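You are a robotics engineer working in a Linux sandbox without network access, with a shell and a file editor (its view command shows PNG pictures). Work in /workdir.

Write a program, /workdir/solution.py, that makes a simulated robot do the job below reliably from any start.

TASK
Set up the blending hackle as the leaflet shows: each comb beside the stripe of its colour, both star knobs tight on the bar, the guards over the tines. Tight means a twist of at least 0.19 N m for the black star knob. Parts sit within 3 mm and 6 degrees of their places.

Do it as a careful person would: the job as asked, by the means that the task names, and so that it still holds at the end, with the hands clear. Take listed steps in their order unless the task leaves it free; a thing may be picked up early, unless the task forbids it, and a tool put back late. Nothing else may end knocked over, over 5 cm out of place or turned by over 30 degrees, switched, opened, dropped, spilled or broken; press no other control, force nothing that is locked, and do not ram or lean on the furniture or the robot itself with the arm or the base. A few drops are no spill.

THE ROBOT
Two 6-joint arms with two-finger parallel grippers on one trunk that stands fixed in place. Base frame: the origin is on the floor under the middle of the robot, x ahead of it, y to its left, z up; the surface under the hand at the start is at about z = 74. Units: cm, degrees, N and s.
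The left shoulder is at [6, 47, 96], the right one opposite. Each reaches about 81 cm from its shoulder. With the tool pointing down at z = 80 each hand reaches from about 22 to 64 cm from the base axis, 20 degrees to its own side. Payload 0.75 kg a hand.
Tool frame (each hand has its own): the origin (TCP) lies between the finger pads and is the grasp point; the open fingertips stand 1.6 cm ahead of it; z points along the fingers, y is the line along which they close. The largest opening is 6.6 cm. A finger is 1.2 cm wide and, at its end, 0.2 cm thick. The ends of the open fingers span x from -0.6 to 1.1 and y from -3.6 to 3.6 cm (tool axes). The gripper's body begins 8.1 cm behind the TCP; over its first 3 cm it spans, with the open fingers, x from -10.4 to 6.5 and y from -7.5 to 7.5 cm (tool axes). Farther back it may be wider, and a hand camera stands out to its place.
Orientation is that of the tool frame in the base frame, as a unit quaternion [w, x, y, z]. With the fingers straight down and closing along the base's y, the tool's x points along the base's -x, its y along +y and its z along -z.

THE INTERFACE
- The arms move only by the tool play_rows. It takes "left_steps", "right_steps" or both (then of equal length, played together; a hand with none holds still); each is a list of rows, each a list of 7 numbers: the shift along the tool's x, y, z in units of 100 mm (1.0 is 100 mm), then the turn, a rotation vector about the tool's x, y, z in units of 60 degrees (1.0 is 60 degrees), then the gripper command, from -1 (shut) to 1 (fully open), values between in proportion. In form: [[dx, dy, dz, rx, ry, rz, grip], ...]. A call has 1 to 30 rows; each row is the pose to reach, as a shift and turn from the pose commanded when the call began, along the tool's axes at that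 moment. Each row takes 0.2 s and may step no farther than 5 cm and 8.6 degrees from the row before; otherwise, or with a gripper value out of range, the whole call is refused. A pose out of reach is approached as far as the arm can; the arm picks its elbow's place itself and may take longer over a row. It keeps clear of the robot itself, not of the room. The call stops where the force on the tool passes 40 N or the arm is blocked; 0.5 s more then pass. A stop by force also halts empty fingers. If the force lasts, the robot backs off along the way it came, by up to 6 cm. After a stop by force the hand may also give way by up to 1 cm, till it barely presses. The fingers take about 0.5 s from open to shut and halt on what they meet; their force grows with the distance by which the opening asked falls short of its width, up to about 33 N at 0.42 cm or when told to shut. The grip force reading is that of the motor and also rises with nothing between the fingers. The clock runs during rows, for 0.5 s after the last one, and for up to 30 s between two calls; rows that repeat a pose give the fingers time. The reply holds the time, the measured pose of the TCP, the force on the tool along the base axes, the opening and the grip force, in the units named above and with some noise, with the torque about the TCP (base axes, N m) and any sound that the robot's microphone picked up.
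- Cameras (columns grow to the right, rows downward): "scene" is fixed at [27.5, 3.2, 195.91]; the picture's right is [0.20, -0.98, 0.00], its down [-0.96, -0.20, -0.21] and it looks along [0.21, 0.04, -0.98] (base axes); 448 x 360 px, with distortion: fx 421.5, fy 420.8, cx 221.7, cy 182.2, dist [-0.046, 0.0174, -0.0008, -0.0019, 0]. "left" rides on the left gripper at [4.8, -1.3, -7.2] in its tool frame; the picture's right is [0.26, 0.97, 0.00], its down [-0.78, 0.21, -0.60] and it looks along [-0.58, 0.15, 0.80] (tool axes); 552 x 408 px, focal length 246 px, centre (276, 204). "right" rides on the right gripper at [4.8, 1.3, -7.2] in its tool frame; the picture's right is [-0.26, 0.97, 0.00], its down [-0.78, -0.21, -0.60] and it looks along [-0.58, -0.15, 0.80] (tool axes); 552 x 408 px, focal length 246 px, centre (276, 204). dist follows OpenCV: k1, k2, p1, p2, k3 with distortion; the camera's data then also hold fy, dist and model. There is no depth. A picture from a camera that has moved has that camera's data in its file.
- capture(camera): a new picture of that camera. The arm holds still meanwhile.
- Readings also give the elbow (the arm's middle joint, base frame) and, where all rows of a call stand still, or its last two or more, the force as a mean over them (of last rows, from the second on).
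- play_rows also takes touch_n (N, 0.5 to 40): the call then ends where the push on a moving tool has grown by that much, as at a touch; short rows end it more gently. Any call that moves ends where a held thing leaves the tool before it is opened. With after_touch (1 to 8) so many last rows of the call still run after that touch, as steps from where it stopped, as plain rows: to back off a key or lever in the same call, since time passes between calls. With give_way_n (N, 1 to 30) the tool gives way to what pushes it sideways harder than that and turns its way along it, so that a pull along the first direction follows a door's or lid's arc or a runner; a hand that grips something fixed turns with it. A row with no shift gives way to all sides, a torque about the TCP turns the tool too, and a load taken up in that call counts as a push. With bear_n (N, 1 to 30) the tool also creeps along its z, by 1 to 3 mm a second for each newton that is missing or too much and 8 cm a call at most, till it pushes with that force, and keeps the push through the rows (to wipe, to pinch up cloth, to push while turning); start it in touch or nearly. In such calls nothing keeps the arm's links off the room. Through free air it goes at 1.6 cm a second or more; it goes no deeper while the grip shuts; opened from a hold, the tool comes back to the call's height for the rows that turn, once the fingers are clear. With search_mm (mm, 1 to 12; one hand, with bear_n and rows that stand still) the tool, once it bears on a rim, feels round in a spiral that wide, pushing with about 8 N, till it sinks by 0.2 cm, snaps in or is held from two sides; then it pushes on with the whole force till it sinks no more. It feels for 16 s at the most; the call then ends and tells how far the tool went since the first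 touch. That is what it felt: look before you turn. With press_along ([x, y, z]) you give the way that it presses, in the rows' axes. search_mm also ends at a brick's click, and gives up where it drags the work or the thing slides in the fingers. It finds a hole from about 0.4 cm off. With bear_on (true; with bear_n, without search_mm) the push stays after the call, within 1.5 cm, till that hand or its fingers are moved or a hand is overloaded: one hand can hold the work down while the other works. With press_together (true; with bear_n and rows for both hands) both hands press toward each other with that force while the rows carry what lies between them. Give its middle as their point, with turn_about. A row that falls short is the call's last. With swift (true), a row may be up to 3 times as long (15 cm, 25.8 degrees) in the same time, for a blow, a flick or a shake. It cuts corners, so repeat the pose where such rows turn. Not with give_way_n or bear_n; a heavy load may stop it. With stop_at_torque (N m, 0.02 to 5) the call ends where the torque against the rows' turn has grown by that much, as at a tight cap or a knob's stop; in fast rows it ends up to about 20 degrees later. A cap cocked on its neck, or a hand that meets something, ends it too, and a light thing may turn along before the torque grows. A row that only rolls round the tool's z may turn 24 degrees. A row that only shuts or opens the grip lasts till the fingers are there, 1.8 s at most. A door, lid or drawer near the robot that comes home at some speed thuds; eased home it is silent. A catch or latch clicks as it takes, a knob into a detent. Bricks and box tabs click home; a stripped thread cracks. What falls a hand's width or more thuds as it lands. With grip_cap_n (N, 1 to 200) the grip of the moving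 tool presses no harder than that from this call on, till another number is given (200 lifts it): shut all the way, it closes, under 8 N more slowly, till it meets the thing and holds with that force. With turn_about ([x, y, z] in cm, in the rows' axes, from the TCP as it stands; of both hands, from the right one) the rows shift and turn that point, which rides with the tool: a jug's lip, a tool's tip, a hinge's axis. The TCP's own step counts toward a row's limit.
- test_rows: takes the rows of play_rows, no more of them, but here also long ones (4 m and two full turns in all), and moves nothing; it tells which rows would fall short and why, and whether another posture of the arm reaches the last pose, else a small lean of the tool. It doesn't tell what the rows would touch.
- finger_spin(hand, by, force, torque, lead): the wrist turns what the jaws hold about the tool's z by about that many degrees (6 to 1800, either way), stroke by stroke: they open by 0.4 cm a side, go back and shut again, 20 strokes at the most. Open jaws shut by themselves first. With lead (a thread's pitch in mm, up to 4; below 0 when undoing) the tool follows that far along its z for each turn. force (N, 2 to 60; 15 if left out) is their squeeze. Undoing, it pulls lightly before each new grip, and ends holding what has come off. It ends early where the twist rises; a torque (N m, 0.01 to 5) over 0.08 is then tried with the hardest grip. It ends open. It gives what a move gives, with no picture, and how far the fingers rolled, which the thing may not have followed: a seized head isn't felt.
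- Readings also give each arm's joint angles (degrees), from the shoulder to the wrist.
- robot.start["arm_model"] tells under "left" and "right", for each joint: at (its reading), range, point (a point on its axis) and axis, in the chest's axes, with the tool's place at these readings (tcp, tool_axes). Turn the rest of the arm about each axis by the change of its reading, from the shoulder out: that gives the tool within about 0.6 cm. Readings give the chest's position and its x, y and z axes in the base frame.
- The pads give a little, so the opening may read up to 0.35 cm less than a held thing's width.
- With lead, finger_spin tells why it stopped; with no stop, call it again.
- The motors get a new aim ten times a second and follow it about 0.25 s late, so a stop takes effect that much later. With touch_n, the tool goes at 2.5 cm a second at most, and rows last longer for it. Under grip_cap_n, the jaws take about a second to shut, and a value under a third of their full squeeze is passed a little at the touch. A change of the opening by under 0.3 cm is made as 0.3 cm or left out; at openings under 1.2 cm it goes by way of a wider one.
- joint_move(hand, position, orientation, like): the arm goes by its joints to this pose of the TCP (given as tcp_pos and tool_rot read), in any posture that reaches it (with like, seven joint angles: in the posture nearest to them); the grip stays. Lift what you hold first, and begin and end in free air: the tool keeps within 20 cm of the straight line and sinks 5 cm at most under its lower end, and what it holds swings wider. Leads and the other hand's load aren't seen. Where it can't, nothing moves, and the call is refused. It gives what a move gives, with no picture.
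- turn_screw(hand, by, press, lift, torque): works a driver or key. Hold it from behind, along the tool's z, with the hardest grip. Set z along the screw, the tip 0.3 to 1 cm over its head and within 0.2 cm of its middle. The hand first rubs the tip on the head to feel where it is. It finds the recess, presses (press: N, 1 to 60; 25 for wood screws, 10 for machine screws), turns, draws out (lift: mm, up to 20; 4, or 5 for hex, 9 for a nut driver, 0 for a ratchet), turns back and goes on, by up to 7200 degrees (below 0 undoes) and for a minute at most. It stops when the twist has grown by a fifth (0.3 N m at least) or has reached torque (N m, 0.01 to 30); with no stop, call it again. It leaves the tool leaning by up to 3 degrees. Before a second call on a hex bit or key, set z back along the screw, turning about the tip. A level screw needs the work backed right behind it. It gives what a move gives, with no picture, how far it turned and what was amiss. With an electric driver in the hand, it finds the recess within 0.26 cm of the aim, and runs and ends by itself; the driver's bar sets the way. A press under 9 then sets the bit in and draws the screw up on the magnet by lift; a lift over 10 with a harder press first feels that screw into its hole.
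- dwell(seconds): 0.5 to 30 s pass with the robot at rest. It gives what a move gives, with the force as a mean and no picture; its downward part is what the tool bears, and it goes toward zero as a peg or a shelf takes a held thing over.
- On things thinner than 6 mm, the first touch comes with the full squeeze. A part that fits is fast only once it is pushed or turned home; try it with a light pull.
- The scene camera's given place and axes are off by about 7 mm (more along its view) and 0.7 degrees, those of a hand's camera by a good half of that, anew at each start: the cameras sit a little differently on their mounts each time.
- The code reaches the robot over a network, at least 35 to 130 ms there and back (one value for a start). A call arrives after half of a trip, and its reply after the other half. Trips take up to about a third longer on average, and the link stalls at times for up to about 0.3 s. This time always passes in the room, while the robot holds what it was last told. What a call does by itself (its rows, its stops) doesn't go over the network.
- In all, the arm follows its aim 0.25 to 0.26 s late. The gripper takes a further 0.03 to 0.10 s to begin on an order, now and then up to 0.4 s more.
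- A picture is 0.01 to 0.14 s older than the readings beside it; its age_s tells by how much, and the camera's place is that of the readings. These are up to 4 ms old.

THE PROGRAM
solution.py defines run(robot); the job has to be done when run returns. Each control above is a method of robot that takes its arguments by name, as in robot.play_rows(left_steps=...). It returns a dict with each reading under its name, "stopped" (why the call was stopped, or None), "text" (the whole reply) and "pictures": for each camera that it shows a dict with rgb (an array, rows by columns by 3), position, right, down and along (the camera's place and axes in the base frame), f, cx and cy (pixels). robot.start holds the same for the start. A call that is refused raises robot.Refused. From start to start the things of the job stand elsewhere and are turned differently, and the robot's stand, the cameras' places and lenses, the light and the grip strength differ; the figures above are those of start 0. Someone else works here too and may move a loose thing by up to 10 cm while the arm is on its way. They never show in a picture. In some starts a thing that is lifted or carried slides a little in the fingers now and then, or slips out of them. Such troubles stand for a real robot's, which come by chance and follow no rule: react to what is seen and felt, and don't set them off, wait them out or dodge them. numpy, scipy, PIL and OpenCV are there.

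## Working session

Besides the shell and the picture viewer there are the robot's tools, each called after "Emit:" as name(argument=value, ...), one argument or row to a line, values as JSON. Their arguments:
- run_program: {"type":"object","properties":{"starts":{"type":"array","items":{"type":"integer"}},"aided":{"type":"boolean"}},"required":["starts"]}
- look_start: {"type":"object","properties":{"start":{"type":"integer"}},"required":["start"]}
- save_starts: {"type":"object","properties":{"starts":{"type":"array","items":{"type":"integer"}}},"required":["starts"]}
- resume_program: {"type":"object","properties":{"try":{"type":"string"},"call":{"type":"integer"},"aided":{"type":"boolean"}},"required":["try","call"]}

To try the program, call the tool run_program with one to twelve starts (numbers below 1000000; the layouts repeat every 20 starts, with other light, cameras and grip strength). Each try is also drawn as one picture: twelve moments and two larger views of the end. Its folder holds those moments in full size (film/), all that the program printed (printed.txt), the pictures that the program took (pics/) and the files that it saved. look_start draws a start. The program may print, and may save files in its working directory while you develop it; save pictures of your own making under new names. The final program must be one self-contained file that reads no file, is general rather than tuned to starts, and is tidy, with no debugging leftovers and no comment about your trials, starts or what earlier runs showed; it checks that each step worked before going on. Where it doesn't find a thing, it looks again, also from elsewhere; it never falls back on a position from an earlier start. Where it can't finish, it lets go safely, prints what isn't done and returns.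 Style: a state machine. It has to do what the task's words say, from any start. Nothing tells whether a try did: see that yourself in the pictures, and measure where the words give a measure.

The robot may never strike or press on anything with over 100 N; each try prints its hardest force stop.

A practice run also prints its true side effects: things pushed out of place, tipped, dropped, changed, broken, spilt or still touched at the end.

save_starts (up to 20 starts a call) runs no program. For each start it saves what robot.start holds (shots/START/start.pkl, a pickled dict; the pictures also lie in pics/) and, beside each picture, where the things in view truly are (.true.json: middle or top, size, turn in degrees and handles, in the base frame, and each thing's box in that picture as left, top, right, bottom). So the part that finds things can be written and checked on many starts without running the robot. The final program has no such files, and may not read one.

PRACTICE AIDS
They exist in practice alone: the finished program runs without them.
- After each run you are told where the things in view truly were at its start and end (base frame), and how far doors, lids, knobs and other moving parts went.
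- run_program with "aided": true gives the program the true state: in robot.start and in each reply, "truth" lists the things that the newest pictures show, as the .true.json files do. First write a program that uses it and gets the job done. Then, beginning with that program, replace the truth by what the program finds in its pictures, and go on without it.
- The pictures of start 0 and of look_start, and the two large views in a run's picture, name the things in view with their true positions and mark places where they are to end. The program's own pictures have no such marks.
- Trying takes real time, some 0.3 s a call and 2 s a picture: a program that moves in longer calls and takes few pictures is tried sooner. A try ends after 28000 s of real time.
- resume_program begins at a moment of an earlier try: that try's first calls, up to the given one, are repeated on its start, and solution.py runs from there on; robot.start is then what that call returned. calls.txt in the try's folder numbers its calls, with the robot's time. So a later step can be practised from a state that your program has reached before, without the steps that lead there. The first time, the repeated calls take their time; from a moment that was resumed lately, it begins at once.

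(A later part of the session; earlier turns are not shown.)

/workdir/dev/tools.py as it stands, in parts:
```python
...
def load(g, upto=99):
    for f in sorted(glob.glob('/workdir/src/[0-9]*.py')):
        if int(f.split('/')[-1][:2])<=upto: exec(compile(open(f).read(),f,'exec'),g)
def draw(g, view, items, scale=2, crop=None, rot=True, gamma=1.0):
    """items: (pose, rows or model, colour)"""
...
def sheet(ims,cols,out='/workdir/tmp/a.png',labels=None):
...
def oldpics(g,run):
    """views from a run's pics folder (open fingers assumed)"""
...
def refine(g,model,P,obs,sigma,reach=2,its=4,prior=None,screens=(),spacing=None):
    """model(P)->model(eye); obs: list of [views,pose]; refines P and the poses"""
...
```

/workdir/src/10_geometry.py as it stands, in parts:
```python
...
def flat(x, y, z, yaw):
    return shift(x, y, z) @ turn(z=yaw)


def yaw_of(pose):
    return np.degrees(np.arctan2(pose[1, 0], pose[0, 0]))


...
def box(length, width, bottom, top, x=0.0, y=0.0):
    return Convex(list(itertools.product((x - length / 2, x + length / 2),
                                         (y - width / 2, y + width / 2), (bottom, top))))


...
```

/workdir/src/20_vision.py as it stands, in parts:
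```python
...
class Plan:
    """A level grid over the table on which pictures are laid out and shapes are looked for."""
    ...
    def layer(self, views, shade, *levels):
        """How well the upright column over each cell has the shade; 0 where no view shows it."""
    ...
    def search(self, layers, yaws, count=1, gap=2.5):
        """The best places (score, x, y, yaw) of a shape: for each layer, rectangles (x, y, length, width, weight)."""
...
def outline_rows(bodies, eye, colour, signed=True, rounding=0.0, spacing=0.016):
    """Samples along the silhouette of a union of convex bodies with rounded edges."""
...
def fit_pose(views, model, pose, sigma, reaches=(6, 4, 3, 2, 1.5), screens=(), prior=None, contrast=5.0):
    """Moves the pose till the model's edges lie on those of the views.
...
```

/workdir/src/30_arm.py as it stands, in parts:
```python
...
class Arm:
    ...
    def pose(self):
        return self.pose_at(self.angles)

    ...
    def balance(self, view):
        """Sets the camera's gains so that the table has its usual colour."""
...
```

```bash
cd /workdir; cat src/40_parts.py dev/hooks.py dev/tools.py dev/ex6.py dev/mont.py
```

```text
# ------------------------------------------------------------------ the parts

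RED_CHANNEL, GREEN_CHANNEL = np.array([1.0, 0, 0]), np.array([0, 1.0, 0])
WARM = np.array([1.0, 0, -1.0])

# The block's frame: origin in the middle of its top, x along it, the blue stripe towards +y.
BLOCK_TOP, BLOCK_LENGTH, BLOCK_WIDTH = 77.1, 29.4, 10.0
POCKET_X, POCKET_Y, POCKET_DEPTH = (-6.9, -2.3, 2.3, 6.9), 1.77, 1.0
STUD_X, STUD_TOP, STUD_RADIUS = 12.3, 2.6, 0.3
BLOCK_ROWS = [(0, 0, BLOCK_LENGTH, BLOCK_WIDTH, RED_CHANNEL, 1), (0, 3.9, 18, 0.91, RED_CHANNEL, -1),
              (0, -3.9, 18, 0.91, GREEN_CHANNEL, -1),
              *[(x, y, 4.2, 2.0, RED_CHANNEL, -1) for x in POCKET_X for y in (POCKET_Y, -POCKET_Y)]]
TRAY_TOP, TRAY_FLOOR, TRAY_SIZE, TRAY_RIM = 75.3, 74.6, np.array([34.0, 26.0]), 0.6


def block_model(eye):
    return np.vstack([rectangle_rows(x, y, 0, length, width, colour, eye, sign)
                      for x, y, length, width, colour, sign in BLOCK_ROWS])


def tray_model(eye):
    (length, width), rim = TRAY_SIZE, TRAY_RIM
    outer = outline_rows([box(length, width, TABLE - TRAY_TOP, 0)], eye, WARM)
    rows = [outer]
    for axis, side in itertools.product((0, 1), (1, -1)):
        inward, half = -side * np.eye(3)[axis], np.r_[TRAY_SIZE / 2 - rim, 0]
        middle, along = -inward * half, np.eye(3)[1 - axis] * half
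        middle[2] = TRAY_FLOOR - TRAY_TOP if inward @ (eye - middle) > 0 else 0
        rows.append(edge_rows(middle - along, middle + along, inward, WARM, eye))
    return np.vstack(rows)


def search_block(views, low=(22, -26), high=(72, 22)):
    plan = Plan(low, high, 0.4)
    wood = [(0, 0, BLOCK_LENGTH, BLOCK_WIDTH, 1.0), (0, 0, BLOCK_LENGTH + 5, BLOCK_WIDTH + 5, -0.5),
            (0, 3.9, 18, 0.9, -0.5), (0, -3.9, 18, 0.9, -0.5)]
    layers = [(plan.layer(views, "wood", BLOCK_TOP), wood),
              (plan.layer(views, "blue", BLOCK_TOP), [(0, 3.9, 18, 0.9, 5)]),
              (plan.layer(views, "red", BLOCK_TOP), [(0, -3.9, 18, 0.9, 5)])]
    score, x, y, yaw = plan.search(layers, np.arange(-180, 180, 4))[0]
    return score, flat(x, y, BLOCK_TOP, yaw)


def search_tray(views, side):
    plan = Plan((15, side * 35 - 35), (85, side * 35 + 35), 0.4)
    length, width = TRAY_SIZE
    rim = [(0, 0, length + 0.6, width + 0.6, 2), (0, 0, length - 1.8, width - 1.8, -2)]
    inner = [(0, 0, length - 2, width - 2, 1), (0, 0, length - 7, width - 7, -1)]
    outer = [(0, 0, length + 6, width + 6, 1), (0, 0, length + 1, width + 1, -1)]
    layers = [(plan.layer(views, shade, TRAY_TOP), shape) for shade, shape in
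              (("wood", rim), ("grey", inner), ("table", outer))]
    score, x, y, yaw = plan.search(layers, np.arange(-24, 25, 2))[0]
    return score, flat(x, y, TRAY_TOP, yaw)

# ---- dev hooks
import pickle as _pickle, time as _time, traceback as _tb
np.set_printoptions(linewidth=220, suppress=True, precision=2)
_logf = None
_T0 = _time.time()
VIEWS = []
def LOG(*a):
    global _logf
    if _logf is None: _logf = open(globals().get('LOGNAME', 'log.txt'), 'w')
    print(*a, file=_logf, flush=True)
class Recorder:
    def __init__(s, robot):
        s._r = robot; s.start = robot.start; s.Refused = robot.Refused; s.n = 0
        s._f = open('replies.pkl', 'wb') if getattr(robot, 'replay', False) is not True else None
        s._dump(('start', {}, dict(robot.start)))
    def _dump(s, x):
        if s._f: _pickle.dump(x, s._f); s._f.flush()
    def __getattr__(s, k):
        def call(**kw):
            try: rep = getattr(s._r, k)(**kw)
            except s.Refused as e:
                s._dump((k, kw, str(e))); LOG('REFUSED', k, e); raise
            s.n += 1; s._dump((k, kw, dict(rep)))
            if k not in ('play_rows', 'capture') or rep.get('stopped'): LOG('#%d' % s.n, k, {a: b for a, b in kw.items() if 'steps' not in a}, rep['text'].split('\n')[0][:400])
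            elif 'sound' in rep['text'] or 'heard' in rep['text']: LOG('#%d' % s.n, 'SOUND', [l for l in rep['text'].split('\n') if 'sound' in l or 'heard' in l])
            return rep
        return call
_trace, _view, _grip = Arm.trace, Arm.view, Arm.grip
def _trace2(s, path, free=True, **o):
    r = _trace(s, path, free, **o); want = s.pose_at(path[-1]); tip = (s.pose @ TIPS)[:3, 3]
    LOG('  #%d t%.0f' % (s.robot.n, s.reply['clock']), s.name[0], 'rows', len(path), 'tip', tip, 'miss', tip - (want @ TIPS)[:3, 3], 'dq', s.angles - path[-1], 'w', s.width, 'F', s.reply[s.name + '_contact_force'], '' if free else 'contact')
    return r
def _view2(s, picture=None):
    v = _view(s, picture); v.n = s.robot.n; v.width = s.width; VIEWS.append(v); LOG('  #%d view' % v.n, s.name[0], 'V%d' % (len(VIEWS) - 1)); return v
def _grip2(s, *a, **k):
    r = _grip(s, *a, **k); LOG('  #%d grip' % s.robot.n, s.name[0], a, k, '->', s.width, s.reply[s.name + '_grip_force']); return r
Arm.trace, Arm.view, Arm.grip = _trace2, _view2, _grip2
_run = run
def run(robot):
    r = Recorder(robot)
    try: _run(r)
    except Exception as e:
        if type(e).__name__ == 'EndOfReplay': raise
        LOG(_tb.format_exc()); print('EXC', repr(e))
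    LOG('real time %.0f' % (_time.time() - _T0))
import sys, glob, pickle, json
sys.path.insert(0,'/workdir/dev')
import numpy as np
np.set_printoptions(linewidth=200,suppress=True,precision=2)
def load(g, upto=99):
    for f in sorted(glob.glob('/workdir/src/[0-9]*.py')):
        if int(f.split('/')[-1][:2])<=upto: exec(compile(open(f).read(),f,'exec'),g)
def draw(g, view, items, scale=2, crop=None, rot=True, gamma=1.0):
    """items: (pose, rows or model, colour)"""
    cv2=g['cv2']
    im=cv2.resize((255*(np.clip(view.rgb,0,255)/255)**gamma).astype('u1'),None,fx=scale,fy=scale,interpolation=cv2.INTER_CUBIC)
    allp=[]
    for it in items:
        pose,model,col=it[:3]; screens=it[3] if len(it)>3 else ()
        rows=model(g['apply'](g['inverse'](pose),view.eye)) if callable(model) else np.array(model,float)
        P=g['apply'](pose,rows[:,:3])
        if callable(model): P=P[view.shows(P,screens)]
        px=view.project(P); allp.append(px)
        for u in (px+.5)*scale-.5:
            if abs(u).max()<5000: cv2.circle(im,(int(u[0]*16),int(u[1]*16)),int(16*(1 if scale<4 else 1.5)),col,-1,cv2.LINE_AA,4)
    if crop is not None:
        if np.isscalar(crop):
            c=np.vstack(allp).mean(0) if len(np.vstack(allp)) else view.centre; crop=(c[0],c[1],crop,crop)
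        w,h=int(crop[2]*scale),int(crop[3]*scale)
        im=cv2.getRectSubPix(im,(w,h),(float(round(crop[0]*scale)),float(round(crop[1]*scale))))
    return im[::-1,::-1].copy() if rot else im
def sheet(ims,cols,out='/workdir/tmp/a.png',labels=None):
    import cv2
    h=max(i.shape[0] for i in ims); w=max(i.shape[1] for i in ims)
    W=np.zeros(((len(ims)+cols-1)//cols*h,cols*w,3),'u1')
    for k,i in enumerate(ims):
        i=np.ascontiguousarray(i)
        if labels: cv2.putText(i,str(labels[k]),(3,14),0,.5,(255,255,0),1,cv2.LINE_AA)
        W[k//cols*h:k//cols*h+i.shape[0],k%cols*w:k%cols*w+i.shape[1]]=i
    cv2.imwrite(out,W[...,::-1])
def replies(run):
    f=open(f'/workdir/runs/{run}/replies.pkl','rb'); out=[]
    while True:
        try: out.append(pickle.load(f))
        except (EOFError,pickle.UnpicklingError): return out
class EndOfReplay(Exception): pass
class Replay:
    replay=True
    class Refused(Exception): pass
    def __init__(s,run,upto=None): s.log=replies(run)[:upto and upto+1]; s.start=s.log[0][2]; s.i=0
    def __getattr__(s,k):
        def call(**kw):
            s.i+=1
            if s.i>=len(s.log) or s.log[s.i][0]!=k: raise EndOfReplay(s.i,k)
            if isinstance(s.log[s.i][2],str): raise s.Refused(s.log[s.i][2])
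            return s.log[s.i][2]
        return call
def truth(s):
    T={}
    for f in glob.glob(f'/workdir/shots/{s%20}/pics/*.true.json'):
        for t in json.load(open(f))['things']: T[(t['name'],tuple(t['centre']))]=t
    return list(T.values())
def pics(g,run):
    """all views of a recorded run, with finger-calibrated but otherwise raw arms"""
    r=Replay(run); arms={h:g['Arm'](r,h) for h in('left','right')}; out=[]
    for h,a in arms.items(): a.find_fingers(r.start['pictures'][h])
    for n,(k,kw,rep) in enumerate(r.log):
        if isinstance(rep,str): continue
        if 'left_tcp_pos' in rep:
            for a in arms.values(): a.read(rep)
        for c,p in rep.get('pictures',{}).items():
            if c in arms: v=arms[c].view(p); v.n=n; v.width=arms[c].width; out.append(v)
    return arms,out
def oldpics(g,run):
    """views from a run's pics folder (open fingers assumed)"""
    import cv2
    class R: pass
    r=R(); r.start=pickle.load(open('/workdir/shots/0/start.pkl','rb')); arms={h:g['Arm'](r,h) for h in('left','right')}; out=[]
    for f in sorted(glob.glob(f'/workdir/runs/{run}/pics/*.png')):
        n,h=f.split('/')[-1][:-4].split('_')
        if h not in arms: continue
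        p=json.load(open(f[:-3]+'json')); p['rgb']=cv2.imread(f)[...,::-1]; a=arms[h]
        if n=='000': a.find_fingers(p)
        a.angles=g['backward'](a.shoulder,g['frame'](np.array([p['right'],p['down'],p['along']]).T,p['position'])@g['inverse'](g['CAMERAS'][h]))
        v=a.view(p); v.n=int(n); out.append(v)
    return arms,out
def shades(v,rot=True):
    S=lambda n:(v.shade(n)[...,None]+1)/2
    im=S('red')*[255,0,0]+S('blue')*[0,80,255]+S('wood')*[230,170,40]+S('table')*[0,150,0]+S('grey')*[150,150,150]
    im=np.clip(im*(1-S('black'))*(.4+.6*S('free')),0,255).astype('u1'); return im[::-1,::-1].copy() if rot else im
def refine(g,model,P,obs,sigma,reach=2,its=4,prior=None,screens=(),spacing=None):
    """model(P)->model(eye); obs: list of [views,pose]; refines P and the poses"""
    G=type('G',(),g); P=np.array(P,float); n=len(P); P0=P.copy(); prior=np.ones(n)*.3 if prior is None else np.array(prior); pri=[o[1] for o in obs]
    ap,mv,inv=g['apply'],g['moved'],g['inverse']
    for it in range(its):
        H=np.diag(1/prior**2); b0=-(P-P0)/prior**2; sh=[]; rs=[]; ms=[model(P+1e-4*e) for e in np.eye(n)]; m0=model(P)
        for o,p0 in zip(obs,pri):
            sc=o[2] if len(o)>2 else screens
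            f=g['fit_pose'](o[0],m0,o[1],sigma,(reach,reach),sc,prior=p0); o[1]=f.pose; sh.append(f.share); J=[];r=[]
            for v in o[0]:
                eye=ap(inv(f.pose),v.eye); rows=m0(eye); others=[m(eye) for m in ms]
                if len(rows)==0 or any(len(x)!=len(rows) for x in others): continue
                near=[x[np.linalg.norm(x[None,:,:3]-rows[:,None,:3],axis=2).argmin(1)] for x in others]
                k=v.shows(ap(f.pose,rows[:,:3]),sc)
                if not k.any(): continue
                px,nn,off,fo=g['match_edges'](v,f.pose,rows[k],reach,5)
                ch=[v.project(ap(mv(f.pose,1e-4*s),rows[k,:3]))-px for s in np.eye(6)]+[v.project(ap(f.pose,x[k,:3]))-px for x in near]
                J.append(np.einsum('knd,nd->nk',1e4*np.array(ch),nn)[fo]); r.append(off[fo])
            if not J: continue
            J=np.vstack(J); r=np.concatenate(r); w=2/(1+(r/(reach/3))**2); rs.append(r)
            A=J.T@(J*w[:,None]); b=J.T@(w*r); S=np.array(sigma,float); A[:6,:6]+=np.diag(1/S**2); b[:6]-=g['difference'](p0,f.pose)/S**2
            Ai=np.linalg.inv(A[:6,:6]); H=H+A[6:,6:]-A[6:,:6]@Ai@A[:6,6:]; b0=b0+b[6:]-A[6:,:6]@Ai@b[:6]
        P=P+np.linalg.solve(H,b0)
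    print(P.round(3).tolist(),'+-',np.sqrt(np.diag(np.linalg.inv(H))).round(3).tolist(),'share',np.round(np.percentile(sh,[0,25,50]),2),'med %.3f'%np.median(abs(np.concatenate(rs))))
    return P

def run(robot):
    arms = [Arm(robot, n) for n in ("left", "right")]
    for a in arms: a.find_fingers(robot.start["pictures"][a.name])
    left, right = arms
    def look(a, p, h, lean):
        a.go(hand_pose((p[0], p[1] * a.side, p[2]), h * a.side, lean), straight=False); a.view()
    look(right, (29, 36, 108), 0, 10)
    look(left, (29, 34, 108), 0, 10)
    look(left, (36, 14, 106), -90, 5)
    look(left, (42, 44, 108), -90, 2)
    look(right, (36, 14, 106), -90, 5)
    look(right, (42, 47, 108), -90, -4)
    robot.capture(camera="scene")
import sys
from PIL import Image, ImageDraw
def mont(files, out, cols=2, scale=1.5, rot=True):
    ims=[Image.open(f).convert('RGB') for f in files]
    w=int(max(i.width for i in ims)*scale); h=int(max(i.height for i in ims)*scale)
    W=Image.new('RGB',(w*cols,h*((len(ims)+cols-1)//cols)))
    for k,(i,f) in enumerate(zip(ims,files)):
        if rot and 'scene' not in f: i=i.rotate(180)
        i=i.resize((int(i.width*scale),int(i.height*scale)),Image.LANCZOS)
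        ImageDraw.Draw(i).text((3,3),f.split('/')[-1],fill=(255,255,0))
        W.paste(i,((k%cols)*w,(k//cols)*h))
    W.save(out)
if __name__=='__main__':
    out,cols,scale,rot=sys.argv[1:5]
    mont(sys.argv[5:],out,int(cols),float(scale),int(rot))
```

View /workdir/start0/pics/000_scene.png

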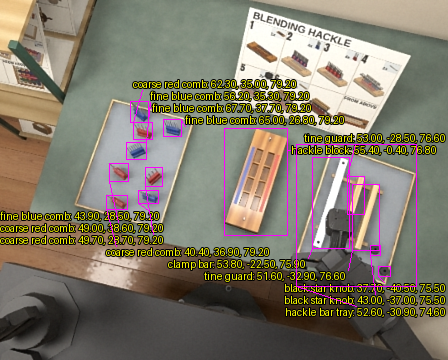

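```bash
cd /workdir; ls runs; ls runs/003_start0/pics; cat shots/0/pics/000_scene.true.json | head -c 5000; python dev/mont.py tmp/a.png 3 1.0 1 $(ls runs/003_start0/pics/*.png | grep -v 000_ | head -12)
```

```text
002_start7
003_start0
004_start11
004_start9
005_start9
006_start0
006_start8
007_start0
008_start11
009_start0
009_start1
009_start10
009_start13
009_start14
009_start17
009_start4
009_start7
000_left.json
000_left.png
000_right.json
000_right.png
000_scene.json
000_scene.png
002_right.json
002_right.png
004_right.json
004_right.png
006_right.json
006_right.png
009_right.json
009_right.png
011_right.json
011_right.png
015_right.json
015_right.png
017_right.json
017_right.png
020_right.json
020_right.png
025_left.json
025_left.png
027_left.json
027_left.png
030_left.json
030_left.png
032_left.json
032_left.png
034_left.json
034_left.png
037_left.json
037_left.png
039_left.json
039_left.png
041_left.json
041_left.png
043_scene.json
043_scene.png
{"time_s": 0.0, "things": [{"name": "hackle block", "centre": [55.4, -0.4, 76.8], "size": [29.4, 10.0, 5.7], "yaw": -6.0, "tilt": 0, "foot_top_z": [74.0, 79.7], "box": [224, 128, 287, 235]}, {"name": "fine blue comb", "centre": [67.7, 37.7, 79.2], "size": [4.0, 1.8, 9.2], "yaw": 63.0, "tilt": 0, "foot_top_z": [74.6, 83.8], "box": [130, 101, 148, 122]}, {"name": "fine blue comb", "centre": [56.2, 35.3, 79.2], "size": [4.0, 1.8, 9.2], "yaw": 127.0, "tilt": 0, "foot_top_z": [74.6, 83.8], "box": [126, 142, 146, 159]}, {"name": "fine blue comb", "centre": [43.9, 28.5, 79.2], "size": [4.0, 1.8, 9.2], "yaw": -96.0, "tilt": 0, "foot_top_z": [74.6, 83.8], "box": [138, 190, 158, 203]}, {"name": "fine blue comb", "centre": [65.0, 26.8, 79.2], "size": [4.0, 1.8, 9.2], "yaw": -91.0, "tilt": 0, "foot_top_z": [74.6, 83.8], "box": [163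, 119, 181, 136]}, {"name": "coarse red comb", "centre": [62.3, 35.0, 79.2], "size": [4.0, 1.8, 9.2], "yaw": -95.0, "tilt": 0, "foot_top_z": [74.6, 83.8], "box": [133, 122, 152, 139]}, {"name": "coarse red comb", "centre": [49.0, 38.6, 79.2], "size": [4.0, 1.8, 9.2], "yaw": -115.0, "tilt": 0, "foot_top_z": [74.6, 83.8], "box": [109, 163, 128, 181]}, {"name": "coarse red comb", "centre": [49.7, 28.7, 79.2], "size": [4.0, 1.8, 9.2], "yaw": 145.0, "tilt": 0, "foot_top_z": [74.6, 83.8], "box": [145, 167, 162, 186]}, {"name": "coarse red comb", "centre": [40.4, 36.9, 79.2], "size": [4.0, 1.8, 9.2], "yaw": 72.0, "tilt": 0, "foot_top_z": [74.6, 83.8], "box": [106, 195, 127, 209]}, {"name": "clamp bar", "centre": [53.8, -22.5, 75.9], "size": [27.2, 2.3, 1.2], "yaw": -8.0, "tilt": 0, "foot_top_z": [75.3, 76.5], "box": [312, 157, 349, 248]}, {"name": "tine guard", "centre": [53.0, -28.5, 76.6], "size": [19.2, 1.6, 2.6], "yaw": -8.0, "tilt": 0, "foot_top_z": [75.3, 77.9], "box": [347, 176, 364, 214]}, {"name": "tine guard", "centre": [51.6, -32.9, 76.6], "size": [19.2, 1.6, 2.6], "yaw": -8.0, "tilt": 0, "foot_top_z": [75.3, 77.9], "box": [352, 184, 379, 250]}, {"name": "black star knob", "centre": [37.7, -40.5, 75.5], "size": [2.6, 2.6, 1.8], "yaw": 33.0, "tilt": 3, "foot_top_z": [74.5, 76.5], "box": [378, 266, 390, 276]}, {"name": "black star knob", "centre": [43.0, -37.0, 75.5], "size": [2.6, 2.6, 1.8], "yaw": -30.0, "tilt": 0, "foot_top_z": [74.6, 76.4], "box": [370, 245, 380, 255]}, {"name": "hackle bar tray", "centre": [52.6, -30.9, 74.6], "size": [26.0, 34.0, 1.3], "yaw": -98.0, "tilt": 0, "foot_top_z": [74.0, 75.3], "box": [296, 144, 416, 286]}]}
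```

View /workdir/tmp/a.png

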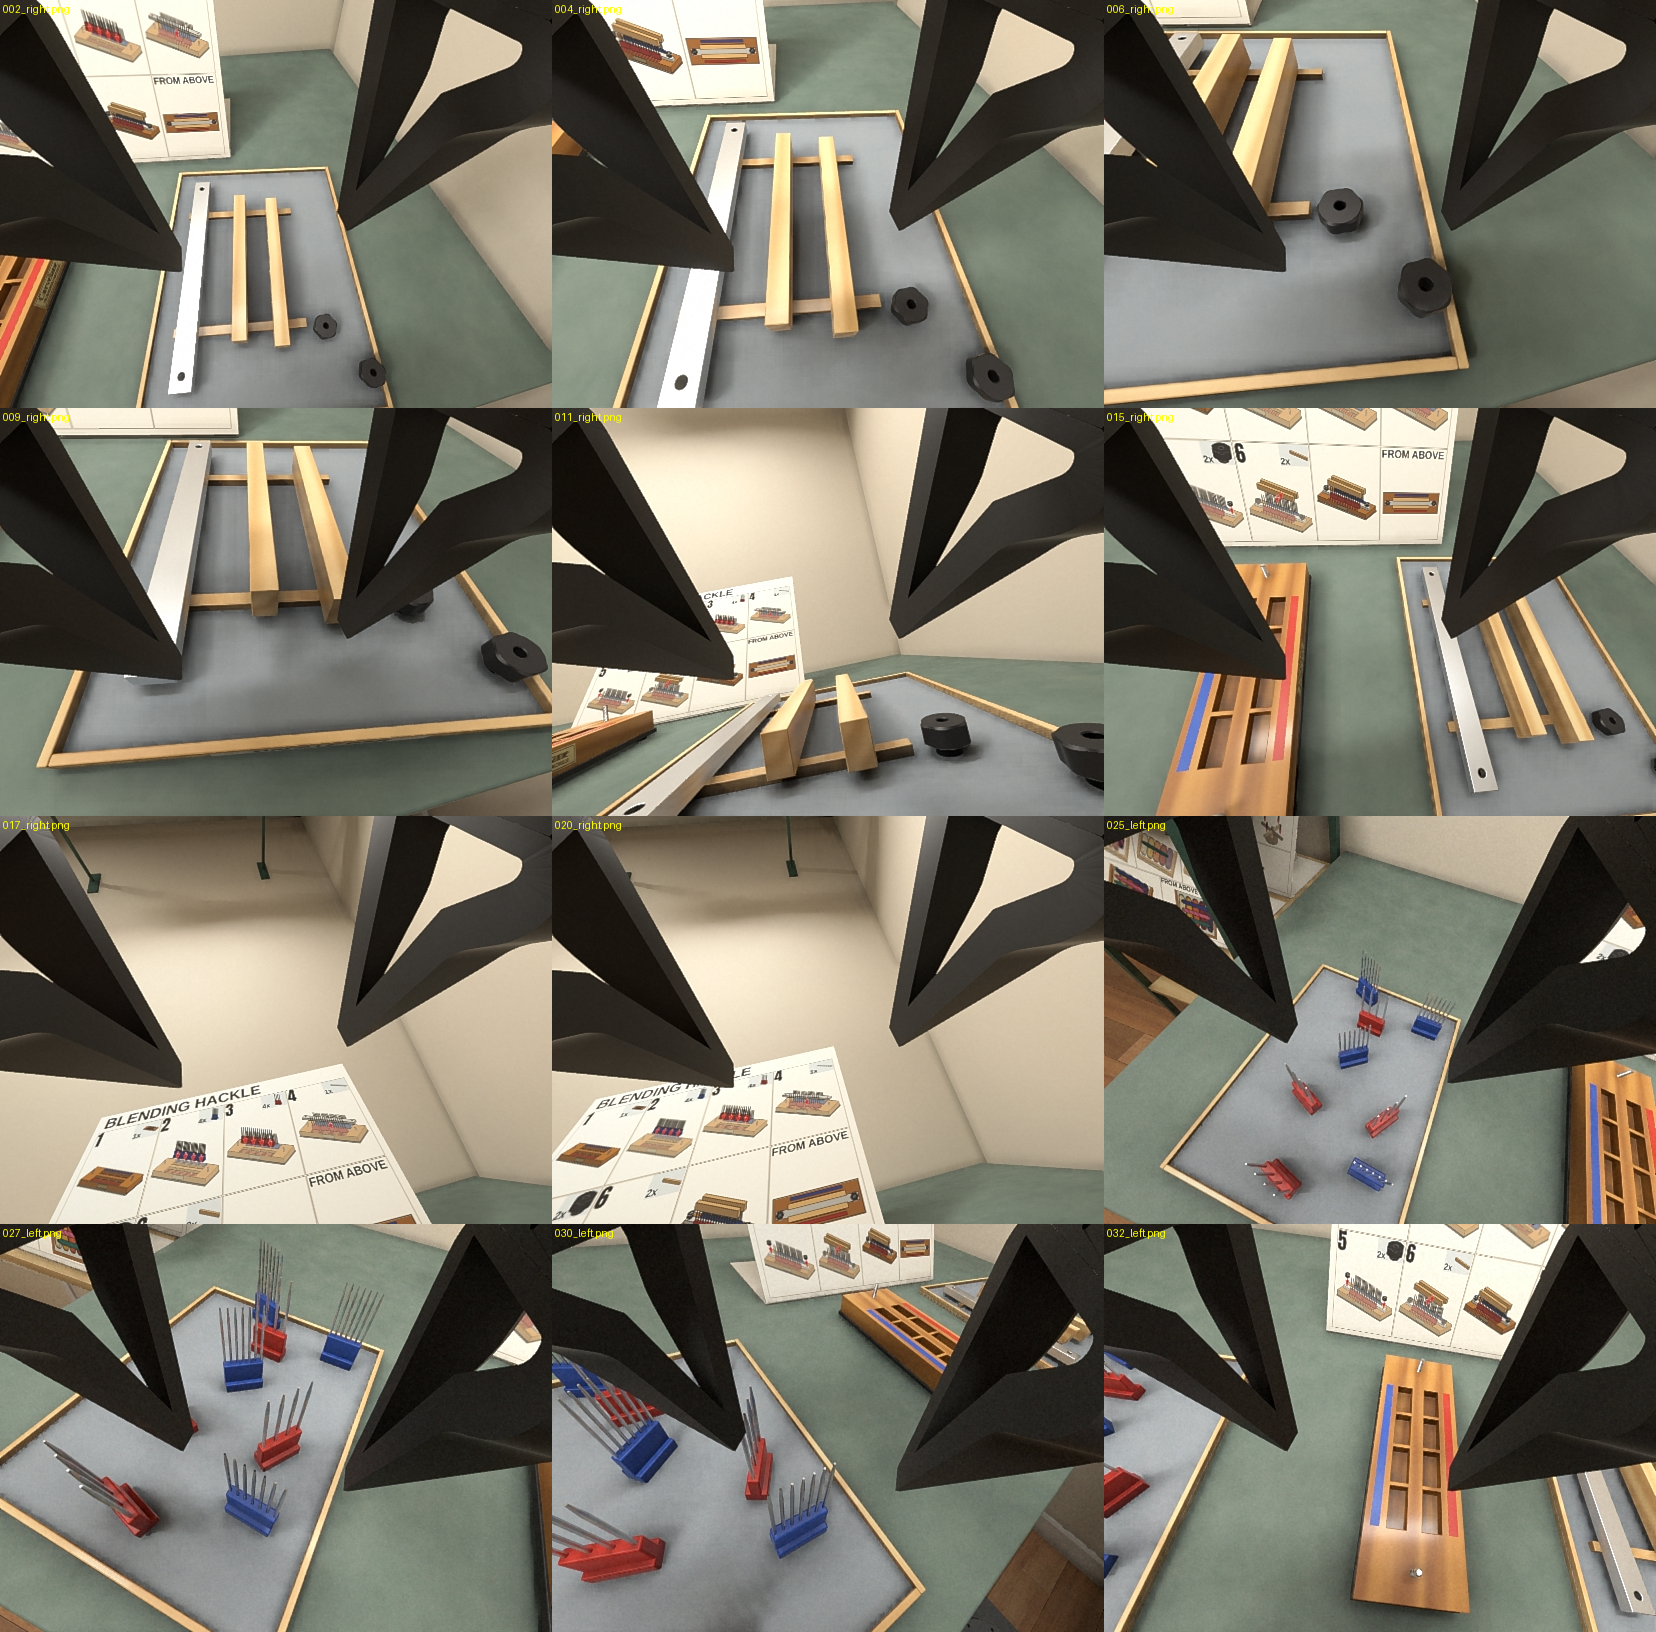

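```bash
cd /workdir; cat > tmp/z.py <<'E'
import sys; sys.path.insert(0,'dev')
from tools import *; load(globals())
arms,V=oldpics(globals(),'003_start0')
print([(i,v.n,v.arm.name) for i,v in enumerate(V)])
def crop(i,x,y,s,k=5,gamma=.7):
    v=V[i]; im=draw(globals(),v,[],scale=k,crop=(552-x,408-y,s,s),gamma=gamma); return im
n={v.n:i for i,v in enumerate(V) if v.n}
sheet([crop(n[27],280,215,100),crop(n[27],250,275,100),crop(n[30],250,290,100),crop(n[30],90,215,100),crop(n[11],395,330,100,gamma=.5),crop(n[6],235,210,100,gamma=.5)],3)
E
python tmp/z.py
```

```text
[(0, 0, 'left'), (1, 0, 'right'), (2, 2, 'right'), (3, 4, 'right'), (4, 6, 'right'), (5, 9, 'right'), (6, 11, 'right'), (7, 15, 'right'), (8, 17, 'right'), (9, 20, 'right'), (10, 25, 'left'), (11, 27, 'left'), (12, 30, 'left'), (13, 32, 'left'), (14, 34, 'left'), (15, 37, 'left'), (16, 39, 'left'), (17, 41, 'left')]
```

View /workdir/tmp/a.png

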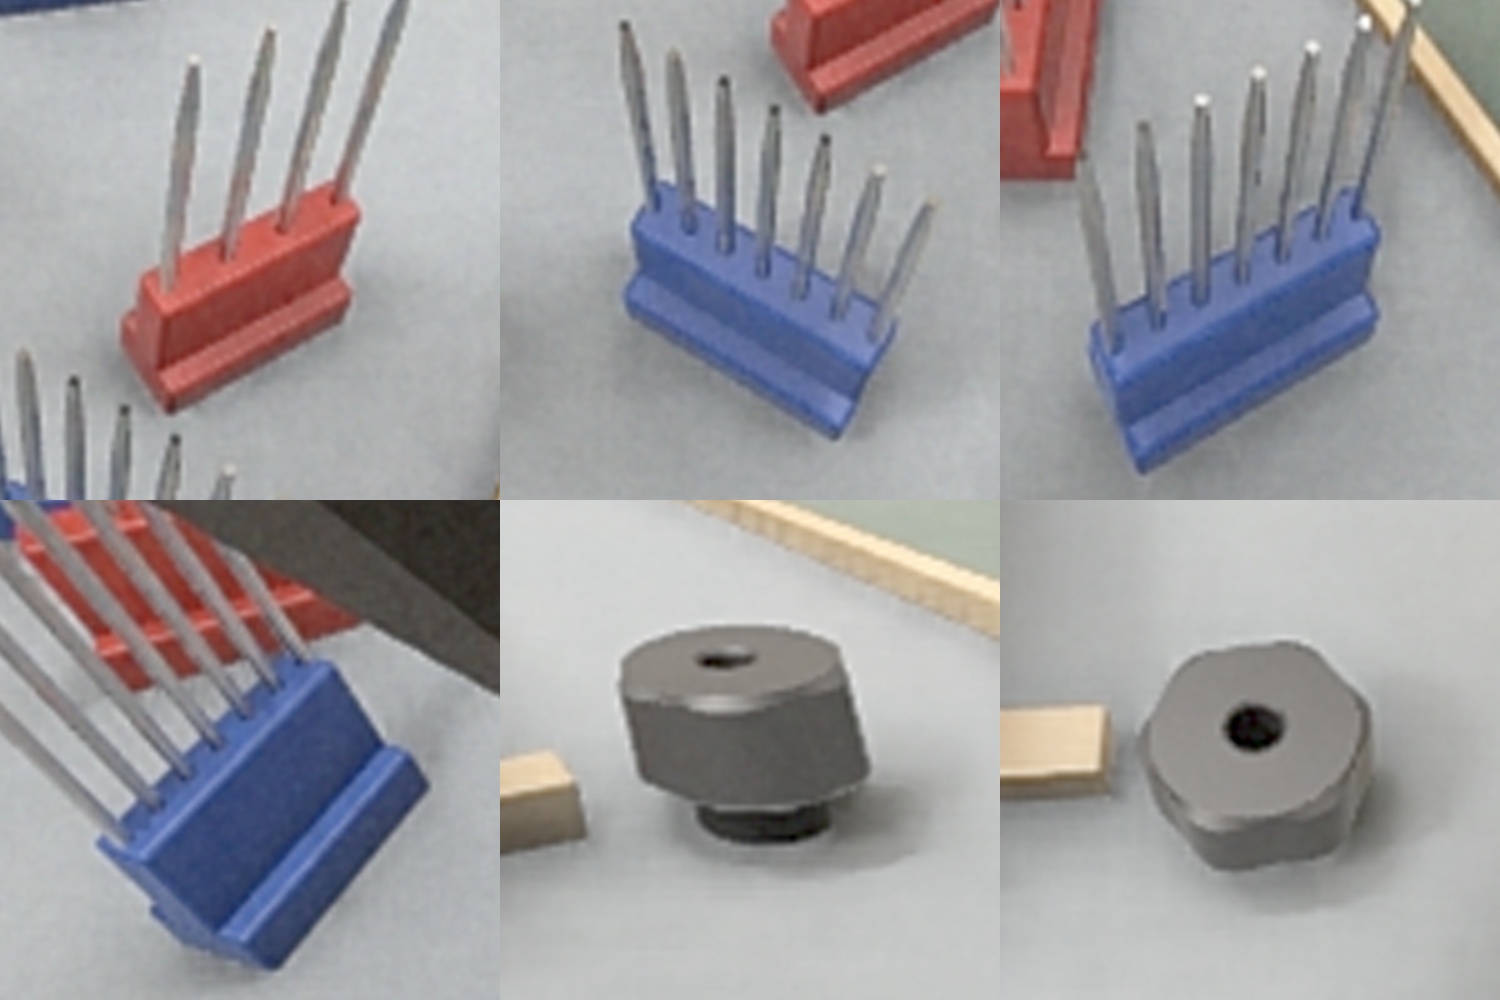

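```bash
cd /workdir; sed -i 's/TRAY_TOP, TRAY_FLOOR, TRAY_SIZE, TRAY_RIM = .*/TRAY_TOP, TRAY_FLOOR, TRAY_SIZE, TRAY_RIM = 75.3, 74.6, np.array([33.9, 26.0]), 0.52/' src/40_parts.py
cat > tmp/m.py <<'E'
import sys; sys.path.insert(0,'dev')
from tools import *; load(globals())
arms,V=oldpics(globals(),'003_start0')
n={v.n:i for i,v in enumerate(V) if v.n}
for a in arms.values(): a.balance([v for v in V if v.arm is a and v.n][0])
arms,V2=oldpics(globals(),'003_start0')
COL={'blue':np.array([-1,0,1.]),'red':np.array([1.,-1,0])}
def cm(P,c):
    L,W,h1,t,h2,r=P
    B=[box(L-2*r,W-2*r,r,h1-r),box(L-2*r,t-2*r,h1-r-.01,h2-r)]
    return lambda eye: outline_rows(B,eye,COL[c],rounding=r,spacing=.01)
P0=[4,1.8,.9,.9,2.9,.08]
obs={'blue':[],'red':[]}; ims=[]
for k in (25,27,30,34,37,39,41):
    v=V[n[k]]; items=[]
    plan=Plan((30,15),(75,50),.2)
    for c in COL:
        lay=plan.layer([v],c,74.9,76,77.2)
        for s,x,y,yaw in plan.search([(lay,[(0,0,4,.9,1)])],np.arange(0,180,10),count=4,gap=3):
            if s<0.3: continue
            fs=[fit_pose([v],cm(P0,c),flat(x,y,74.6,yaw+d),[1,1,.3,2,2,25],(8,6,4,3,2,1.5)) for d in(0,-25,25)]
            f=max(fs,key=lambda f:f.share)
            print(k,c,'%.2f'%s,np.round([x,y,yaw],1),f.pose[:3,3],'%.0f'%yaw_of(f.pose),'%.2f'%f.share,f.count)
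            items.append((f.pose,cm(P0,c),(0,255,0) if f.share>.6 else (255,255,0)))
            if f.share>.6 and f.count>20: obs[c].append([[v],f.pose])
    ims.append(draw(globals(),v,items,scale=2,crop=(330,170,400,330)))
sheet(ims[:4],2)
for c in COL: P=refine(globals(),lambda P:cm(P,c),P0,obs[c],[1,1,.3,2,2,25],prior=[.02,.3,.3,.3,.3,.05])
E
python tmp/m.py
```

```text
25 blue 0.96 [ 57.  38. 130.] [57.24 38.14 74.7 ] 114 0.76 35
25 blue 0.88 [64.6 28.8 90. ] [64.83 28.85 74.58] 80 0.84 36
25 blue 0.85 [43.8 32.2 80. ] [44.08 32.09 74.45] 79 0.86 44
25 blue 0.64 [69.6 39.6 50. ] [69.48 39.8  74.65] 52 0.71 27
25 red 0.88 [41.4 41.  70. ] [41.28 41.13 74.55] 69 0.95 40
25 red 0.83 [63.4 37.2 70. ] [63.48 37.37 74.6 ] 73 0.87 34
25 red 0.76 [49.8 42.4 60. ] [50.16 42.2  74.69] 59 0.89 39
25 red 0.53 [ 49.6  31.8 140. ] [49.91 31.97 74.64] 139 0.86 36
27 blue 0.99 [ 58.2  35.6 130. ] [57.69 35.45 74.99] 114 0.68 40
27 blue 0.98 [65.  25.8 50. ] [65.42 25.67 74.52] 73 0.60 28
27 blue 0.93 [44.  30.2 70. ] [44.34 30.18 74.31] 76 0.90 63
27 red 0.95 [ 49.8  29.4 140. ] [50.03 29.59 74.58] 136 0.74 50
27 red 0.91 [64.4 34.  40. ] [64.97 34.32 74.67] 64 0.62 30
27 red 0.58 [42.2 39.  70. ] [42.04 39.13 74.56] 55 0.35 23
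30 blue 1.00 [ 58.   35.4 130. ] [57.78 35.51 74.81] 118 0.80 49
30 blue 0.96 [44. 30. 80.] [44.3  30.16 74.74] 75 0.90 75
30 blue 0.63 [73.  37.8 20. ] [73.5  37.97 74.65] 4 0.53 17
30 red 0.99 [51. 40. 50.] [50.77 39.74 75.1 ] 59 0.53 36
30 red 0.63 [ 49.8  29.4 140. ] [50.09 29.69 74.55] 138 0.75 60
30 red 0.44 [53.2 42.2 40. ] [52.62 42.03 74.7 ] 58 0.50 21
[4.001, 1.75, 1.072, 0.838, 3.01, 0.055] +- [0.016, 0.033, 0.091, 0.036, 0.055, 0.04] share [0.77 0.83 0.86] med 0.213
[4.0, 1.776, 1.049, 0.949, 2.845, 0.125] +- [0.018, 0.021, 0.071, 0.031, 0.064, 0.039] share [0.64 0.79 0.82] med 0.197
```

View /workdir/tmp/a.png

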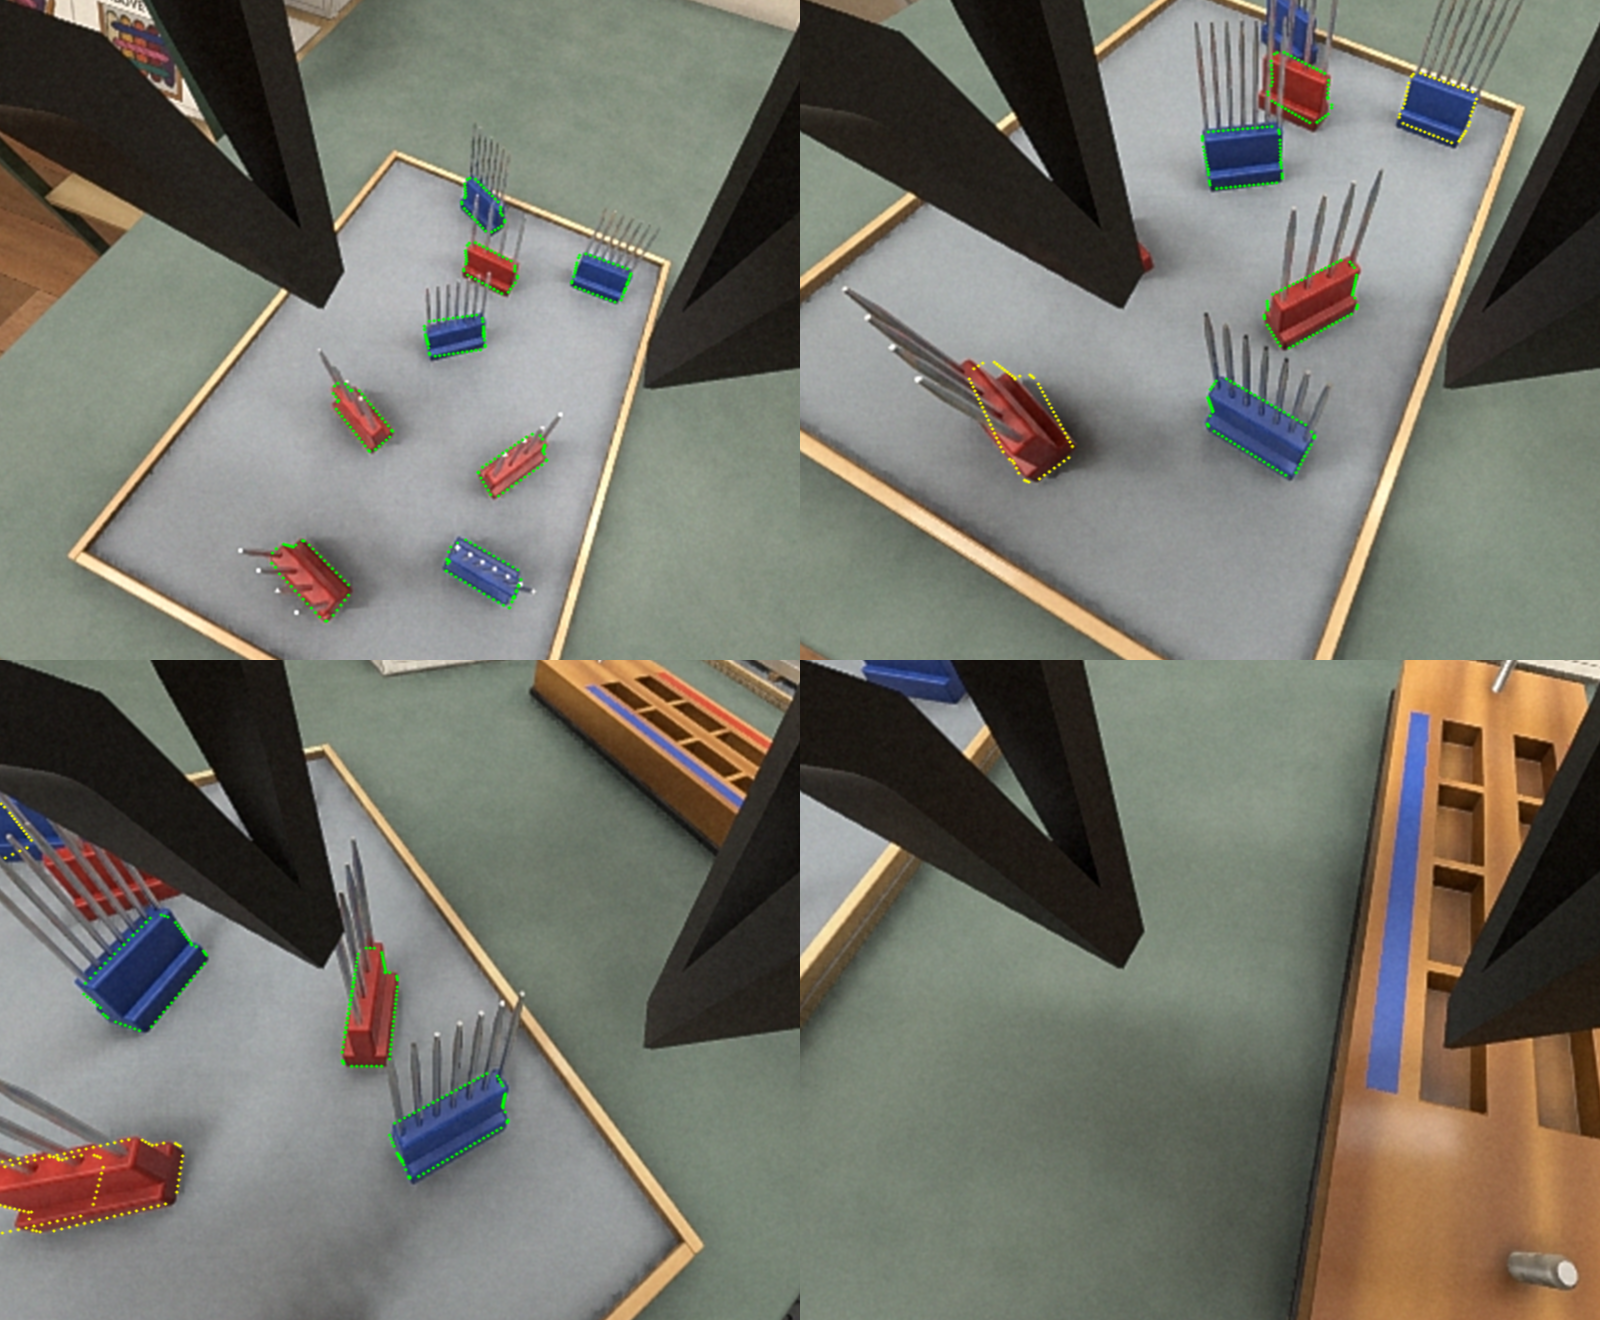

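```bash
cd /workdir; cat > tmp/m.py <<'E'
import sys; sys.path.insert(0,'dev')
from tools import *; load(globals())
ims=[]
for s in (0,1,4,7,10,13,14,17):
    arms,V=oldpics(globals(),'009_start%d'%s)
    for a in arms.values():
        a.balance([v for v in V if v.arm is a and v.n][0])
    for v in V[4:]: v.rgb=v.rgb*v.arm.gains.astype('f4')
    ims.append(draw(globals(),V[7],[],scale=1))
    if s in (4,7,10,13): ims.append(draw(globals(),V[2],[],scale=1))
    if s==0: print([v.rgb.mean() for v in V])
sheet(ims,3)
E
python tmp/m.py
```

```text
[np.float32(93.172874), np.float32(110.93588), np.float32(122.38122), np.float32(102.16352), np.float32(96.02428), np.float32(100.44409), np.float32(105.74961), np.float32(87.2698)]
```

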